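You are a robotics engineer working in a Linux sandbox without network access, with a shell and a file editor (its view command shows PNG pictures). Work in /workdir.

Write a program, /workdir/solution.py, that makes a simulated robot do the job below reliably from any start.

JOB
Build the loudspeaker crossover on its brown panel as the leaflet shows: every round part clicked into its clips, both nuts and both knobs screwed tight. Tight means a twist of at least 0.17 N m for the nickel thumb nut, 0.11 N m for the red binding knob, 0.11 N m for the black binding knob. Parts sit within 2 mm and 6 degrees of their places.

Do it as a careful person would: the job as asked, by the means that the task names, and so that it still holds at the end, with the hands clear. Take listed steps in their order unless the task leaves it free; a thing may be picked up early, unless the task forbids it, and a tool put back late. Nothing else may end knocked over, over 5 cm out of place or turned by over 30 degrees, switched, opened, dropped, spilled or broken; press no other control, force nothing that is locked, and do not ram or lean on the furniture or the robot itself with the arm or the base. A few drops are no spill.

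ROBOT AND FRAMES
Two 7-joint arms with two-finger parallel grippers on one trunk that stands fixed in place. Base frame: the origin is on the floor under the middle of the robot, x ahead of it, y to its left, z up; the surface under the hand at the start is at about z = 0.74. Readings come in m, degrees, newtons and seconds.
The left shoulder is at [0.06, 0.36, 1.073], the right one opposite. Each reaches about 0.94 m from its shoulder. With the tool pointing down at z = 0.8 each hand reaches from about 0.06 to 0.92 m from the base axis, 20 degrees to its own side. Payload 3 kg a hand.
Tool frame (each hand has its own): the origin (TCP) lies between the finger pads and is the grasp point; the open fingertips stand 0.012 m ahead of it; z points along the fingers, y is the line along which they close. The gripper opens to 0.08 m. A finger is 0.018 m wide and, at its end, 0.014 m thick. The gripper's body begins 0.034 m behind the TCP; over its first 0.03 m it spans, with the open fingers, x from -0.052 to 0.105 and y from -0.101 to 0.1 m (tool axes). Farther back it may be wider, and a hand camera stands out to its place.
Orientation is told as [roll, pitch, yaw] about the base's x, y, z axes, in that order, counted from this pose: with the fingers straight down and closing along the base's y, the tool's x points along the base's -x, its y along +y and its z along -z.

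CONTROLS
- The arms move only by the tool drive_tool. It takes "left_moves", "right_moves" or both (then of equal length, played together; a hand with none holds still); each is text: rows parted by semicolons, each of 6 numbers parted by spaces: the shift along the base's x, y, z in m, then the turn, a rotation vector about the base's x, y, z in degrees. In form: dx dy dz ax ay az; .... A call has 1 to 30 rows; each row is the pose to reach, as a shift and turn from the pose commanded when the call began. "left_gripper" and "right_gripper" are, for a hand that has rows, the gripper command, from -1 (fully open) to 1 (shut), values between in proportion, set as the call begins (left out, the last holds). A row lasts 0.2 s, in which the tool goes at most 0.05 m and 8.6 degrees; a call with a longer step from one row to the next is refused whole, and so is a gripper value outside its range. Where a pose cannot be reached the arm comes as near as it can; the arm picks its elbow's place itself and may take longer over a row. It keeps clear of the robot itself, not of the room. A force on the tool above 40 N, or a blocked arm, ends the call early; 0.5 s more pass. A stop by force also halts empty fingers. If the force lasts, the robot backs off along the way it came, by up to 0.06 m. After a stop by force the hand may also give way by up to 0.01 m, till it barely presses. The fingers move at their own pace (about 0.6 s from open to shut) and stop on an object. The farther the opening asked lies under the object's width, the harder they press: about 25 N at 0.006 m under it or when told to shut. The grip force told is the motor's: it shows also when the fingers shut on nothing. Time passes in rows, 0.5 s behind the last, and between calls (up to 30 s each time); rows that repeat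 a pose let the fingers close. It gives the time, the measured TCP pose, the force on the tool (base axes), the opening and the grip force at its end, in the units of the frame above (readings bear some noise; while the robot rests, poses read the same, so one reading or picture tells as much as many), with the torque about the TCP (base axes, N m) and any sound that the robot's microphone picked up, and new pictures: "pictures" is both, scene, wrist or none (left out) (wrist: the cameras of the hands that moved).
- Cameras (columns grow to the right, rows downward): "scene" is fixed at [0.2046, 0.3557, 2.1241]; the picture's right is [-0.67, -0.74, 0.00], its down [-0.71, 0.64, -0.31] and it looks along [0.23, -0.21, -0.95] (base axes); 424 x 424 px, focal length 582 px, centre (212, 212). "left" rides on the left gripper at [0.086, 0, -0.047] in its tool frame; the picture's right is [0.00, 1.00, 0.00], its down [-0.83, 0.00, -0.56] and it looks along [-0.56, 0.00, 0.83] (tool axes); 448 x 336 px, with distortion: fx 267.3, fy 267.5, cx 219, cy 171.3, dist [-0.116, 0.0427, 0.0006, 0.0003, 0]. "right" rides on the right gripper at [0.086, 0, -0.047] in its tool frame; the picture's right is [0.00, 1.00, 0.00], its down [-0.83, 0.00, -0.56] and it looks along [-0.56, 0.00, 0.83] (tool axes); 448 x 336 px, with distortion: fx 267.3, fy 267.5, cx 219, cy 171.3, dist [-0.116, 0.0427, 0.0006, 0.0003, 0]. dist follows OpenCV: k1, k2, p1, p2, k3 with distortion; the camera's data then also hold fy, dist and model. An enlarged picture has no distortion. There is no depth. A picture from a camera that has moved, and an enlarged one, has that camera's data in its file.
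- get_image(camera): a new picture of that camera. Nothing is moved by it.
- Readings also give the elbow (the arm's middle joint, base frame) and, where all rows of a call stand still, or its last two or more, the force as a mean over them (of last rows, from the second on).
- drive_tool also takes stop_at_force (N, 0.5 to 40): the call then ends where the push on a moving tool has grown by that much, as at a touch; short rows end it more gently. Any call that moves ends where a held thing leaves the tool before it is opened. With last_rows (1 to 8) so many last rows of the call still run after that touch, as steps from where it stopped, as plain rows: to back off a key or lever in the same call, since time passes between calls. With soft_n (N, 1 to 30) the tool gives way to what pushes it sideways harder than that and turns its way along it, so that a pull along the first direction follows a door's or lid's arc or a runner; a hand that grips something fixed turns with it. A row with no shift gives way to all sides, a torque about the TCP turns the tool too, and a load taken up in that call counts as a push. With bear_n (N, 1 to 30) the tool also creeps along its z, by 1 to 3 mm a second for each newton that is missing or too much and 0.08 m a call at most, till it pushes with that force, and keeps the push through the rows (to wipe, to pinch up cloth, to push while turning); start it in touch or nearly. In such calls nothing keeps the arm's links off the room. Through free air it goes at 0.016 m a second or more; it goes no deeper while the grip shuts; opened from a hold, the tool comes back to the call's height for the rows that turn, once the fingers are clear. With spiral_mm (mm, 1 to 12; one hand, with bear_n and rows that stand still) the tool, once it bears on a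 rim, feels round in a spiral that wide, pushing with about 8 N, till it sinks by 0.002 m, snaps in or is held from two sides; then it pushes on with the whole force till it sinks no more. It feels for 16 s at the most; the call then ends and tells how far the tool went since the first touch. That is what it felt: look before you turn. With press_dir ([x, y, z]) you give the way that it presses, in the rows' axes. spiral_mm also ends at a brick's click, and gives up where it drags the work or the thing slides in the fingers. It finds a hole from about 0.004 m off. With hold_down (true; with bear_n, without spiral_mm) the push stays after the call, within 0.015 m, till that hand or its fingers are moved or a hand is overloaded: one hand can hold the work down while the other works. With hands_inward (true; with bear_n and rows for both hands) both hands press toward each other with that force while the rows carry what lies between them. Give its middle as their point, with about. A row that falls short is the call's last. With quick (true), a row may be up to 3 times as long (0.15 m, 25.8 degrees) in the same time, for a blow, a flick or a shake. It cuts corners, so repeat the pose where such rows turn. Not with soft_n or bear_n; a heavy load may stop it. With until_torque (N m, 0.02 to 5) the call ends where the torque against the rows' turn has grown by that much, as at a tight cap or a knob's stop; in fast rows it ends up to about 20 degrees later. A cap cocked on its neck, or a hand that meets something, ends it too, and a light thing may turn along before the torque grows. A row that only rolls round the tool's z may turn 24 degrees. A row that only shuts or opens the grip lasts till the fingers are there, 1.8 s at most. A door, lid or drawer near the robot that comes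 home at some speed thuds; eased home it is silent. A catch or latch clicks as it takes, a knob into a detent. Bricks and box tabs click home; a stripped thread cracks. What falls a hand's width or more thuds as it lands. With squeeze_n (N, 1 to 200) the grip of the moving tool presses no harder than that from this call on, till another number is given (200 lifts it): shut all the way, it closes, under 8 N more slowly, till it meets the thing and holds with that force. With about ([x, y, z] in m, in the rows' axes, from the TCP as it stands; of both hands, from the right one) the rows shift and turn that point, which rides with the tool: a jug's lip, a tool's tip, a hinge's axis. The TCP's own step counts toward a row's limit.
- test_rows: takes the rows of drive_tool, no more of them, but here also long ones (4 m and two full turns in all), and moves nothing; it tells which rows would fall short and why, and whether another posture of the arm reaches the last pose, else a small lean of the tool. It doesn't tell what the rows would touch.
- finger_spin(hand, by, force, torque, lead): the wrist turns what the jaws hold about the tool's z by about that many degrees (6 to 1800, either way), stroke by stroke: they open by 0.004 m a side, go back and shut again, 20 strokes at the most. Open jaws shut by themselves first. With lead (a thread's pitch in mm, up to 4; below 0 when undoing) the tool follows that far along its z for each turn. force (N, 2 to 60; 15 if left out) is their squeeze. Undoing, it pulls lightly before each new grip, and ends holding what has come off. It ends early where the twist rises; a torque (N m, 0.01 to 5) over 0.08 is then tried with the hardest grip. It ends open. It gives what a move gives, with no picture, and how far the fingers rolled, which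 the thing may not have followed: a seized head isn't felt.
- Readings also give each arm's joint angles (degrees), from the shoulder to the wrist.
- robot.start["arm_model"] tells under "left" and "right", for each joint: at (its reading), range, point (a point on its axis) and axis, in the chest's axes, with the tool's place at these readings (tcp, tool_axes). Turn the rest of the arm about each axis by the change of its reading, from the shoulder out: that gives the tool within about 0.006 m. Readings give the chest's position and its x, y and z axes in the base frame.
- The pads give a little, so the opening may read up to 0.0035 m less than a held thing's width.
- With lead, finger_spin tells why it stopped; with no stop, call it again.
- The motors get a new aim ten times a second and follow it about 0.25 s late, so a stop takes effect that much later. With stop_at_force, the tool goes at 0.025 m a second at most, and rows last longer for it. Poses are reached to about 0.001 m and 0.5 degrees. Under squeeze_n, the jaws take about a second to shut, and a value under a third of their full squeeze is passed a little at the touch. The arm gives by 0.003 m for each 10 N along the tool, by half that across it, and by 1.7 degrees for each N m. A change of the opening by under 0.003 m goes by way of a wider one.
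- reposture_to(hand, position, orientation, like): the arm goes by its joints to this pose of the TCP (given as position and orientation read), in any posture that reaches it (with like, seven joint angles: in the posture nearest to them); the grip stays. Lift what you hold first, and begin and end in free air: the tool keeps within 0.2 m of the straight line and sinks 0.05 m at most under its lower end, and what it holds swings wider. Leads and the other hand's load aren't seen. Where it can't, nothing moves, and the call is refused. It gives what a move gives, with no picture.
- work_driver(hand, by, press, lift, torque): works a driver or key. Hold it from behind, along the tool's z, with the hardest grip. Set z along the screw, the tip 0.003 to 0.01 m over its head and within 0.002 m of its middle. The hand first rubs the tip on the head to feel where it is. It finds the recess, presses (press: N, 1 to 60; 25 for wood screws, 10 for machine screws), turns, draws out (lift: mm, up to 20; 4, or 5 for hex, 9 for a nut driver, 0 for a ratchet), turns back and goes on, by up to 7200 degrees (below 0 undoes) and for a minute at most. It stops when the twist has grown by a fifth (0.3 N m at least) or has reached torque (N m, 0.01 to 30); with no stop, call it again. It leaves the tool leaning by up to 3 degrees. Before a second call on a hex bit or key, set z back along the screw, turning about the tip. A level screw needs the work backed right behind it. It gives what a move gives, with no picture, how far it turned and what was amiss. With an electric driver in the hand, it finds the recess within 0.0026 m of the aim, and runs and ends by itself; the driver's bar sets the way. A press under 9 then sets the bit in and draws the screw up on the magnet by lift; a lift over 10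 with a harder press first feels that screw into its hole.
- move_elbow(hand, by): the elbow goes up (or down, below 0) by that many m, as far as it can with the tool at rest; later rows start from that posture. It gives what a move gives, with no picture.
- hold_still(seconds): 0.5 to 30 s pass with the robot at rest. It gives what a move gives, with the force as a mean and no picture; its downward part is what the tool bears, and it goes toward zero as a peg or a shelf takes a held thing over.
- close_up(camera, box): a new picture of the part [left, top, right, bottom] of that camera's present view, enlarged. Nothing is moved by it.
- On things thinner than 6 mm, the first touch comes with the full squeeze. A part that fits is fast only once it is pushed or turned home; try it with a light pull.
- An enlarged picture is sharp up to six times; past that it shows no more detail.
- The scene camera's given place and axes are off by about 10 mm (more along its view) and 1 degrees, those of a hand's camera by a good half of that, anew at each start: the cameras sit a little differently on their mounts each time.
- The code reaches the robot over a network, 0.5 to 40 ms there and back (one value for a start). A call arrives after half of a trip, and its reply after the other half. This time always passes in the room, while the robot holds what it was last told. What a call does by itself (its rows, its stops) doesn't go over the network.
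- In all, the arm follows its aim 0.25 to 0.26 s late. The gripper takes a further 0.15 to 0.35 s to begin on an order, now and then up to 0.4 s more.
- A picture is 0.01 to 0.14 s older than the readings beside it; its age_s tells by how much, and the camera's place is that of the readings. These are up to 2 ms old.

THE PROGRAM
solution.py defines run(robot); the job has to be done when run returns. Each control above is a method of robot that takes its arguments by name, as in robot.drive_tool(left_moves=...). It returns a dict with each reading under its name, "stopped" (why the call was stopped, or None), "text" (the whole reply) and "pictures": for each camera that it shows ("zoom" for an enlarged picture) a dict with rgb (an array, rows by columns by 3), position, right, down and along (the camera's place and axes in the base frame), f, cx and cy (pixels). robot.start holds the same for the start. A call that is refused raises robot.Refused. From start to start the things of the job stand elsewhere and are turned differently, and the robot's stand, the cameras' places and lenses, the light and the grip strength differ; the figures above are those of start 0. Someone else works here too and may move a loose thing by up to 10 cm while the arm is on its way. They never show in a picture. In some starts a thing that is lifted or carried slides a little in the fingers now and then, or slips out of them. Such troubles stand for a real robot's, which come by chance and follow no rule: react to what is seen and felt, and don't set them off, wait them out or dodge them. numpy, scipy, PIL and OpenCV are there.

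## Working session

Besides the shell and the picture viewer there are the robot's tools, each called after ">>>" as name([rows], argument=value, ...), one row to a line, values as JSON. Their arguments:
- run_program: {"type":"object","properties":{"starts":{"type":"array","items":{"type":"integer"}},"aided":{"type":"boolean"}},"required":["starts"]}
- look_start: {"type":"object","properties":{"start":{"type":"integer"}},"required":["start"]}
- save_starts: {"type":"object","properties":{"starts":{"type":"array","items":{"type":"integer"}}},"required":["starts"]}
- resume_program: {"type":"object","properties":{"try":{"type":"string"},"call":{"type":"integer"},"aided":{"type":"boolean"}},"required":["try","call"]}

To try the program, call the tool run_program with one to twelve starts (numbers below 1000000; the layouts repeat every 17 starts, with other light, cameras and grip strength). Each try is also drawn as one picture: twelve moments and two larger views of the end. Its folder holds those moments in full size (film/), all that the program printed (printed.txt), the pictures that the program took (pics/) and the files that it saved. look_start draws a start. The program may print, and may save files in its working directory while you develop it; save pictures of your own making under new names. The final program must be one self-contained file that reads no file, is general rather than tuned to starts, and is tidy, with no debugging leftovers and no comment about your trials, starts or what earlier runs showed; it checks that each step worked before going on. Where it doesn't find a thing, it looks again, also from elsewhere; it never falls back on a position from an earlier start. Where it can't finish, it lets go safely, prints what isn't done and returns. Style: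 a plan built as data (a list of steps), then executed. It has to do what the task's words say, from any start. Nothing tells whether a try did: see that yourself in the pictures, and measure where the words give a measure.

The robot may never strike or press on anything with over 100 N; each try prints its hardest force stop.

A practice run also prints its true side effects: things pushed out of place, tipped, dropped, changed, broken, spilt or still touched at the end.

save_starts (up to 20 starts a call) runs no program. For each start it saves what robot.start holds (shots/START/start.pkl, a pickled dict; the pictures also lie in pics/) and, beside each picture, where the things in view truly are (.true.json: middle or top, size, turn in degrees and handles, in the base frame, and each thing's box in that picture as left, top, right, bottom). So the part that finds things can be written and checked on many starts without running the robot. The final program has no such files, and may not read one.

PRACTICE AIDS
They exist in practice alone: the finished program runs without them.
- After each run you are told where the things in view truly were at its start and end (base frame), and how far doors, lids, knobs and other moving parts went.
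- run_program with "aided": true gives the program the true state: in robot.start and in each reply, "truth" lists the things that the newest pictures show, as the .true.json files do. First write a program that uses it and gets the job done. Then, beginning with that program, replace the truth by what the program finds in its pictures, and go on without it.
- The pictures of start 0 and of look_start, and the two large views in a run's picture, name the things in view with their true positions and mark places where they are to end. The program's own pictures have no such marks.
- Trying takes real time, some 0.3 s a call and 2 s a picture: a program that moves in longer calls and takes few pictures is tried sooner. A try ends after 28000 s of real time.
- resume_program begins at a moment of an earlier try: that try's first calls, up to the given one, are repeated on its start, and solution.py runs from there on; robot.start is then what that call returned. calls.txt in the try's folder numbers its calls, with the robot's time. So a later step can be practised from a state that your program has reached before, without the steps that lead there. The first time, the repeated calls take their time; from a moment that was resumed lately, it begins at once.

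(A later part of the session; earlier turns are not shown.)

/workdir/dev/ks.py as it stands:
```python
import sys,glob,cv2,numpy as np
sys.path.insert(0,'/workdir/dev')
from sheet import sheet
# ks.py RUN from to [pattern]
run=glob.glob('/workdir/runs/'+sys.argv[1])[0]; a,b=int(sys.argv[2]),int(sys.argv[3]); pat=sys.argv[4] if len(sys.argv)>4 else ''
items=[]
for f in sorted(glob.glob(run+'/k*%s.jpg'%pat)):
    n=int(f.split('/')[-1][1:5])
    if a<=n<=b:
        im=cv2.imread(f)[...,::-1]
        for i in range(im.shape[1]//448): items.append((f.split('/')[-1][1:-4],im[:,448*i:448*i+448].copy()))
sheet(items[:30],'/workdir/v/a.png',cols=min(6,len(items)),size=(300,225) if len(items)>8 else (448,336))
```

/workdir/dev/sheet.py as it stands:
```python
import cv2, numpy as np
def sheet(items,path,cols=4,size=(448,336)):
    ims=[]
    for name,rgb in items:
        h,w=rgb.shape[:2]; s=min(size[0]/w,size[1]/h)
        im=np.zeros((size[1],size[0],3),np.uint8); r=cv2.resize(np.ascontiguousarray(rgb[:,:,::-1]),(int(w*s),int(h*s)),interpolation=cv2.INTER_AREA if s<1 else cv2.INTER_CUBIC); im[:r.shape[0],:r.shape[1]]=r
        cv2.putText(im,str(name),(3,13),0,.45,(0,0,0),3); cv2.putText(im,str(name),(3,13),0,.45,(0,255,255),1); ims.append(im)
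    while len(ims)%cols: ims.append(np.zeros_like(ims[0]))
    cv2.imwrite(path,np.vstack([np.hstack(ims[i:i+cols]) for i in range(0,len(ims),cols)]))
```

```bash
cd /workdir && cut -c1-260 runs/022_start7/log.txt
```

```text
3/4 spot 0.79 [ 0.609  -0.021   0.754  -0.0349]
45/24 calibrated left [609.8 -10.1 754.    0.2   5.    0.1   5.    1.3   8.3  -3.1] 2468 0.94 [-0.1 -0.9  0.4] [ 85.8   0.  -47.4]
130/65 calibrated right [609.6 -10.  754.    0.2   0.3  -1.4   6.7  -7.2  -5.3  -6.4] 2426 0.91 [-0.   0.9  0.4] [ 85.9   0.1 -47.2]
171/82 tray 8512 [0.046 0.238] 0
171/82 found 17 of 17 []
171/82 STEP white speaker fuse (-64, -86)
171/82 STEP green power resistor (-27, -86)
171/82 grasp right cost 4.5 [ 0.7235 -0.107   0.7546] [ 0.  0. -0.] 114.0 held [-0. -0.  8.]
175/115 look green power resistor 0.54 moved [ 0.1  0.6 -0.7] [-0.42  0.91  0.01] TRUE err [-0.4  0.6 -1.1] tilt 0
192/123 search green power resistor [ 0.7235 -0.107   0.7466] []
192/123 TROUBLE the green power resistor is not where it was seen
193/126 grasp left cost 11.3 [0.509  0.2631 0.7545] [ 1. -0.  0.] -127.0 held [4. 0. 8.]
199/133 look green power resistor 0.7 moved [-0.1 -0.2  0.3] [-0.59 -0.81  0.01] TRUE err [-0.6  0.2 -0.2] tilt 23
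204/139    stop: stopped in row 5 (left hand): the force on the tool changed by as much as was asked; the commanded pose now lies on the row's line, as far along as th
204/139 down True [ 1.1 -0.  -9.4] [0.9 0.5 1.1]
204/139 TROUBLE the fingers met something beside the green power resistor
205/140 grasp left cost 16.0 [0.509  0.263  0.7548] [ 0. -0.  0.] 54.0 held [-4. -0.  8.]
211/145 look green power resistor 0.78 moved [ 0.3 -0.  -0.3] [-0.59 -0.8   0.  ] TRUE err [-0.3  0.2 -0.5] tilt 23
215/151 down False [1.  0.2 0.3] [0.6 0.3 1.3]
218/153 hold 0.66 [-17.4  -0.1   7.5] skew -1.9 was [-16.9  -0.    7.8] w 0.013 TRUE err [-0.   0.4 -0.7] tilt 22
218/153 rest 1.6 [ 0.4498 -0.1124  0.7538] [-2. -0.  0.] -90.0
222/160 hold 0.64 [-16.8  -0.4   7.6] skew -1.5 was [-17.4  -0.1   7.5] w 0.013 TRUE err [-0.3  0.1 -0.4] tilt 22
224/164    stop: stopped in row 7 (left hand): the force on the tool changed by as much as was asked; the commanded pose now lies on the row's line, as far along as th
226/166 grasp left cost 2.1 [ 0.4492 -0.1299  0.754 ] [ 0. -0.  0.] -90.0 held [0. 0. 7.]
230/169 look green power resistor 0.77 moved [0.8 1.1 1. ] [0.01 1.   0.02] TRUE err [0.  1.3 1. ] tilt 23
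236/176 down False [-0.3  0.3  0.5] [-0.2  0.1 -0.1]
239/178 hold 0.76 [-0.9 -0.2  6.9] skew -1.2 was [ 0.3 -0.   6.4] w 0.0129 TRUE err [-0.1  0.1 -0.3] tilt 19
245/180 track 141 [-0.  -0.7  0.  -0. ] 
246/180 hold 0.75 [-1.  -0.1  7.1] skew -1.1 was [-0.9 -0.2  6.9] w 0.0129 TRUE err [0.2 0.1 0.2] tilt 19
248/182 hold 0.71 [-0.8 -0.4  7. ] skew -1.1 was [-1.  -0.1  7.1] w 0.0129 TRUE err [-0.4  0.7 -0.3] tilt 19
260/198    drive_tool ['heard: snap'] snap
264/203 clip [-0.3  0.3 -6.6] [-0.95  0.18 23.06] ['snap']
272/211 look green power resistor 0.63 moved [-0.5  1.2  1.6] [ 0. -1. -0.] TRUE err [-0.9  1.5  1.6] tilt 21
276/211 track 114 [0.  0.8 0.  0.4] 
276/211 inspect [-0.6  0.4  1.6] 0.1 ['snap']
276/211 TROUBLE the green power resistor does not sit in its place
277/212 grasp left cost 1.7 [ 0.5821 -0.0955  0.7706] [ 0.  0. -0.] -90.0 held [ 0. -0.  3.]
281/215 look green power resistor 0.63 moved [ 1.2 -0.7 -2.2] [-0. -1. -0.] TRUE err [ 0.3  0.8 -0.6] tilt 21
287/222 down False [-0.2  0.2  0.2] [ 0.2 -0.7  0.3]
298/236 clip [ 0.3 -0.7 -2.2] [-3.13  2.15 29.93] []
306/244 look green power resistor 0.58 moved [-0.6  1.   2. ] [-0.   -1.    0.01] TRUE err [-0.9  1.2  2. ] tilt 18
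310/244 track 103 [-0.3  0.   0.  -1.9] 
310/244 inspect [-0.2  1.   2. ] 0.5 []
310/244 TROUBLE the green power resistor does not sit in its place
395/281 tray 8676 [0.046 0.238] 1
395/281 found 15 of 17 []
480/352 tray 9057 [0.046 0.238] 0
480/352 found 15 of 17 []
565/422 tray 8655 [0.046 0.238] 0
565/422 found 15 of 17 []
565/422 TROUBLE the green power resistor is nowhere to be seen
651/491 tray 8741 [0.044 0.238] 0
651/491 found 17 of 17 [('green pow', np.float64(0.51)), ('green pow', np.float64(0.5))]
651/491 grasp right cost 5.3 [ 0.581  -0.0962  0.774 ] [ -0. -10.   0.] 90.0 held [0. 0. 8.]
657/528 look green power resistor 0.73 moved [-0.4 -0.5  0.4] [ 0.01  1.   -0.01] TRUE err [-1.1 -0.7  0.5] tilt 18
661/533 down False [-0.6  0.2  0. ] [0.1 0.6 0.4]
671/546 clip [-0.  -0.5 -5.9] [-1.51 -1.16 23.81] []
678/552 look green power resistor 0.74 moved [-0.3 -2.2  1.2] [ 0.01  1.   -0.02] TRUE err [-0.  -1.   1.2] tilt 24
682/552 track 70 [-0.   0.2  0.  -3. ] 
682/552 inspect [ 0.  -2.4  1.2] 1.0 []
682/552 TROUBLE the green power resistor does not sit in its place
683/554 grasp right cost 6.2 [ 0.5833 -0.0978  0.7751] [-1. 10.  0.] 90.0 held [-0.  0.  8.]
687/557 look green power resistor 0.64 moved [ 0.3  0.9 -0.3] [ 0.    1.   -0.01] TRUE err [ 0.2 -0.1  0.9] tilt 24
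691/562 down False [ 0.2 -0.1  0.5] [ 0.1 -0.9 -0.6]
701/575 clip [ 0.3 -1.  -5.8] [-1.07  0.18 25.28] []
708/581 look green power resistor 0.7 moved [ 0.1  0.6 -0.8] [0. 1. 0.] TRUE err [ 0.1  1.  -0.8] tilt 19
712/581 track 72 [ 0.2 -0.8  0.  -1.2] 
712/581 inspect [ 0.   1.3 -0.8] 0.4 []
712/581 STEP green power resistor (10, -86)
712/581 STEP blue film capacitor (-58, 0)
712/581 STEP red tweeter capacitor (-10, 0)
712/581 STEP iron-cored coil (-62, 86)
712/581 grasp left cost 3.4 [0.7234 0.3571 0.7551] [-0.  0.  0.] 49.0 held [-4. -0.  3.]
717/588 look iron-cored coil 0.56 moved [ 0.6  0.6 -1.6] [0.66 0.75 0.  ] TRUE err [ 0.6 -0.2 -1.5] tilt 128
733/594 search iron-cored coil [0.726  0.3602 0.7521] (array([0.7258, 0.3612, 0.7515]), array([0.6597, 0.7515, 0.001 ]), np.float64(0.624310200214386))
733/594 TROUBLE the iron-cored coil is not where it was seen
734/597 grasp left cost 4.8 [0.727  0.3601 0.7609] [ 7.  7. -0.] -131.0 held [0.  0.  9.5]
738/601 look iron-cored coil 0.81 moved [ 0.2 -0.7  0.1] [0.66 0.75 0.  ] TRUE err [ 0.  -0.5 -0.3] tilt 128
743/608 down False [-0.1 -0.6 -0.3] [ 0.5  0.4 -0.7]
746/610 hold 0.85 [-0.1 -0.6  9.8] skew -0.7 was [ 0.3  0.  10. ] w 0.0226 TRUE err [-1.1  0.2 -0.2] tilt 129
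752/614 track 103 [-0.3  0.8  0.   2. ] 
753/614 hold 0.84 [ 0.6 -0.5  9.9] skew -0.4 was [-0.1 -0.6  9.8] w 0.0226 TRUE err [-0.5 -0.1 -0.1] tilt 139
755/616 hold 0.84 [ 0.7 -0.3  9.4] skew -0.2 was [ 0.6 -0.5  9.9] w 0.0226 TRUE err [-0.3 -0.1 -0.1] tilt 139
765/628    drive_tool ['heard: snap'] snap
773/639 clip [ 0.1 -0.3 -5.7] [ 1.52  1.06 20.39] ['snap']
780/646 look iron-cored coil 0.81 moved [0.  0.3 0.5] [0.   1.   0.01] TRUE err [-0.4  0.9  0.5] tilt 139
784/646 track 62 [ 0.1 -0.6  0.  -1.1] 
784/646 inspect [-0.2  0.9  0.5] 0.6 ['snap']
784/646 STEP yellow film capacitor (-15, 86)
784/646 STEP black post collar (56, -106)
784/646 grasp right cost 6.1 [ 0.7914 -0.0997  0.754 ] [-0.  0.  0.] -26.0 held [ 0.  -0.  10.1]
789/653 look black post collar 0.88 moved [ 0.2 -0.3 -0.9] [-0.02  0.01  1.  ] TRUE err [-0.4  0.  -1. ] tilt 0
792/658 down False [-0.1  1.5  0.1] [ 0.7  0.1 -0.3]
795/660 hold 0.72 [2.3 0.2 6.8] skew -2.8 was [ 1.2 -0.  10.5] w 0.0191 TRUE err [-0.3  0.2  0.1] tilt 5
800/662 track 86 [-1.  -0.5  0.  -1.9] 
801/662 hold 0.83 [2.5 0.9 6.6] skew -2.7 was [2.3 0.2 6.8] w 0.0191 TRUE err [-0.7 -0.2 -0.7] tilt 4
803/663 hold 0.83 [2.3 0.1 6.5] skew -2.9 was [2.5 0.9 6.6] w 0.0191 TRUE err [-0.6  0.4 -0.2] tilt 4
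818/682 slip [0.3 1.3 2. ] [-1.15 -1.87  7.71]
825/687 look black post collar 0.63 moved [-2.3  1.7  2.2] [ 0.01 -0.02  1.  ] TRUE err [-3.6  0.5  2.2] tilt 0
829/687 track 95 [0.4 0.1 0.  0.1] 
829/687 inspect [-2.7  1.6  2.2] 1.4 []
829/687 TROUBLE the black post collar does not sit in its place
830/689 grasp right cost 3.3 [ 0.6615 -0.1157  0.7703] [ 1.  1. -0.] 0.0 held [-0.   0.  10.1]
834/691 look black post collar 0.65 moved [ 1.2  0.2 -0.7] [-0.02 -0.    1.  ] TRUE err [-2.4  0.7  1.5] tilt 0
837/695 down False [ 0.4  0.9 -0.3] [-0.3  0.2 -0.8]
842/701 slip [-1.2  1.7  1.4] [-3.27 -2.34  8.54]
849/707 look black post collar 0.62 moved [ 0.9  1.3 -0.3] [-0.01 -0.03  1.  ] TRUE err [-1.   0.2 -0.3] tilt 0
853/707 track 101 [0.3 0.8 0.  4. ] 
853/707 inspect [ 0.1  0.2 -0.3] 1.6 []
853/707 STEP red post collar (56, -60)
853/707 STEP black binding knob (56, -106)
853/707 grasp right cost 2.0 [ 0.4864 -0.2058  0.7568] [-0. -1.  0.] -3.0 held [0. 0. 7.]
857/711 look black binding knob 0.82 moved [ 1.2 -0.4 -2. ] [ 0.01 -0.01  1.  ] 
863/718 down False [-0.9  0.   0. ] [ 0.6  0.2 -1.4]
866/721 hold 0.74 [-1.   0.1  6.4] skew 0.5 was [0.5 0.  7. ] w 0.0173 
872/723 track 112 [-0.8  0.6  0.   1.2] 
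874/726 hold 0.75 [ 0.5 -0.1  5.8] skew -0.2 was [-1.   0.1  6.4] w 0.0173 
877/728 hold 0.72 [-0.6 -0.3  6.1] skew 0.5 was [ 0.5 -0.1  5.8] w 0.0173 
889/742 start [-0.1 -0.4  5.1] [ 0.8  -0.1   5.92] 
891/744 first stroke -248 False [ 0.8 -0.5  4.2] [ 2.2 -2.1  4.7] 
903/761 stroke -286 False [ 0.5 -0.6 -0.8] [ 0.5  0.3 -0.3] 0.0167 
908/770 stroke -286 False [ 0.3 -0.7 -0.8] [ 0.2 -1.1  2.3] 0.0173 
913/780 stroke -286 False [ 0.3 -0.6 -2.7] [ 0.2 -1.3  0.4] 0.0166 
921/791 stroke -288 False [-0.2 -0.3 -0.8] [-0.4  0.5  0.1] 0.0175 
927/801 TIME LIMIT
927/801 Traceback (most recent call last):
  File "solution.py", line 1934, in run
    try: _run(robot)
         ~~~~^^^^^^^
  File "solution.py", line 1853, in run
    bench.carry_out(step)
    ~~~~~~~~~~~~~~~^^^^^^
  File "solution.py", line 1937, in <lambda>
    Bench.carry_out = lambda b, step: _co(b, step) if PLAN.index(step) in ONLY else None
                                      ~~~^^^^^^^^^
  File "solution.py", line 1792, in carry_out
    if self.attempt(step):
       ~~~~~~~~~~~~^^^^^^
  File "solution.py", line 1772, in attempt
    getattr(self, step.action)(step, pose)
    ~~~~~~~~~~~~~~~~~~~~~~~~~~^^^^^^^^^^^^
  File "solution.py", line 1726, in screw
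    log('stroke', round(turned), bool(arm.reply['stopped']), ((arm.place - place) * 1000).round(1), arm.force, arm.width, true_part(seat))  #DEV
                                                                                                                          ~~~~~~~~~^^^^^^
  File "solution.py", line 1906, in true_part
    G.robot.close_up(camera=side, box=[190, 240, 250, 285]); t = nearest(part)
    ~~~~~~~~~~~~~~~~^^^^^^^^^^^^^^^^^^^^^^^^^^^^^^^^^^^^^^^
  File "solution.py", line 1880, in f
    if G.t > LIMIT: log('TIME LIMIT'); raise SystemError('time limit')
                                       ^^^^^^^^^^^^^^^^^^^^^^^^^^^^^^^
SystemError: time limit
```

```bash
cd /workdir && python3 dev/ks.py 022_start7 170 720 && echo ok
```

```text
ok
```

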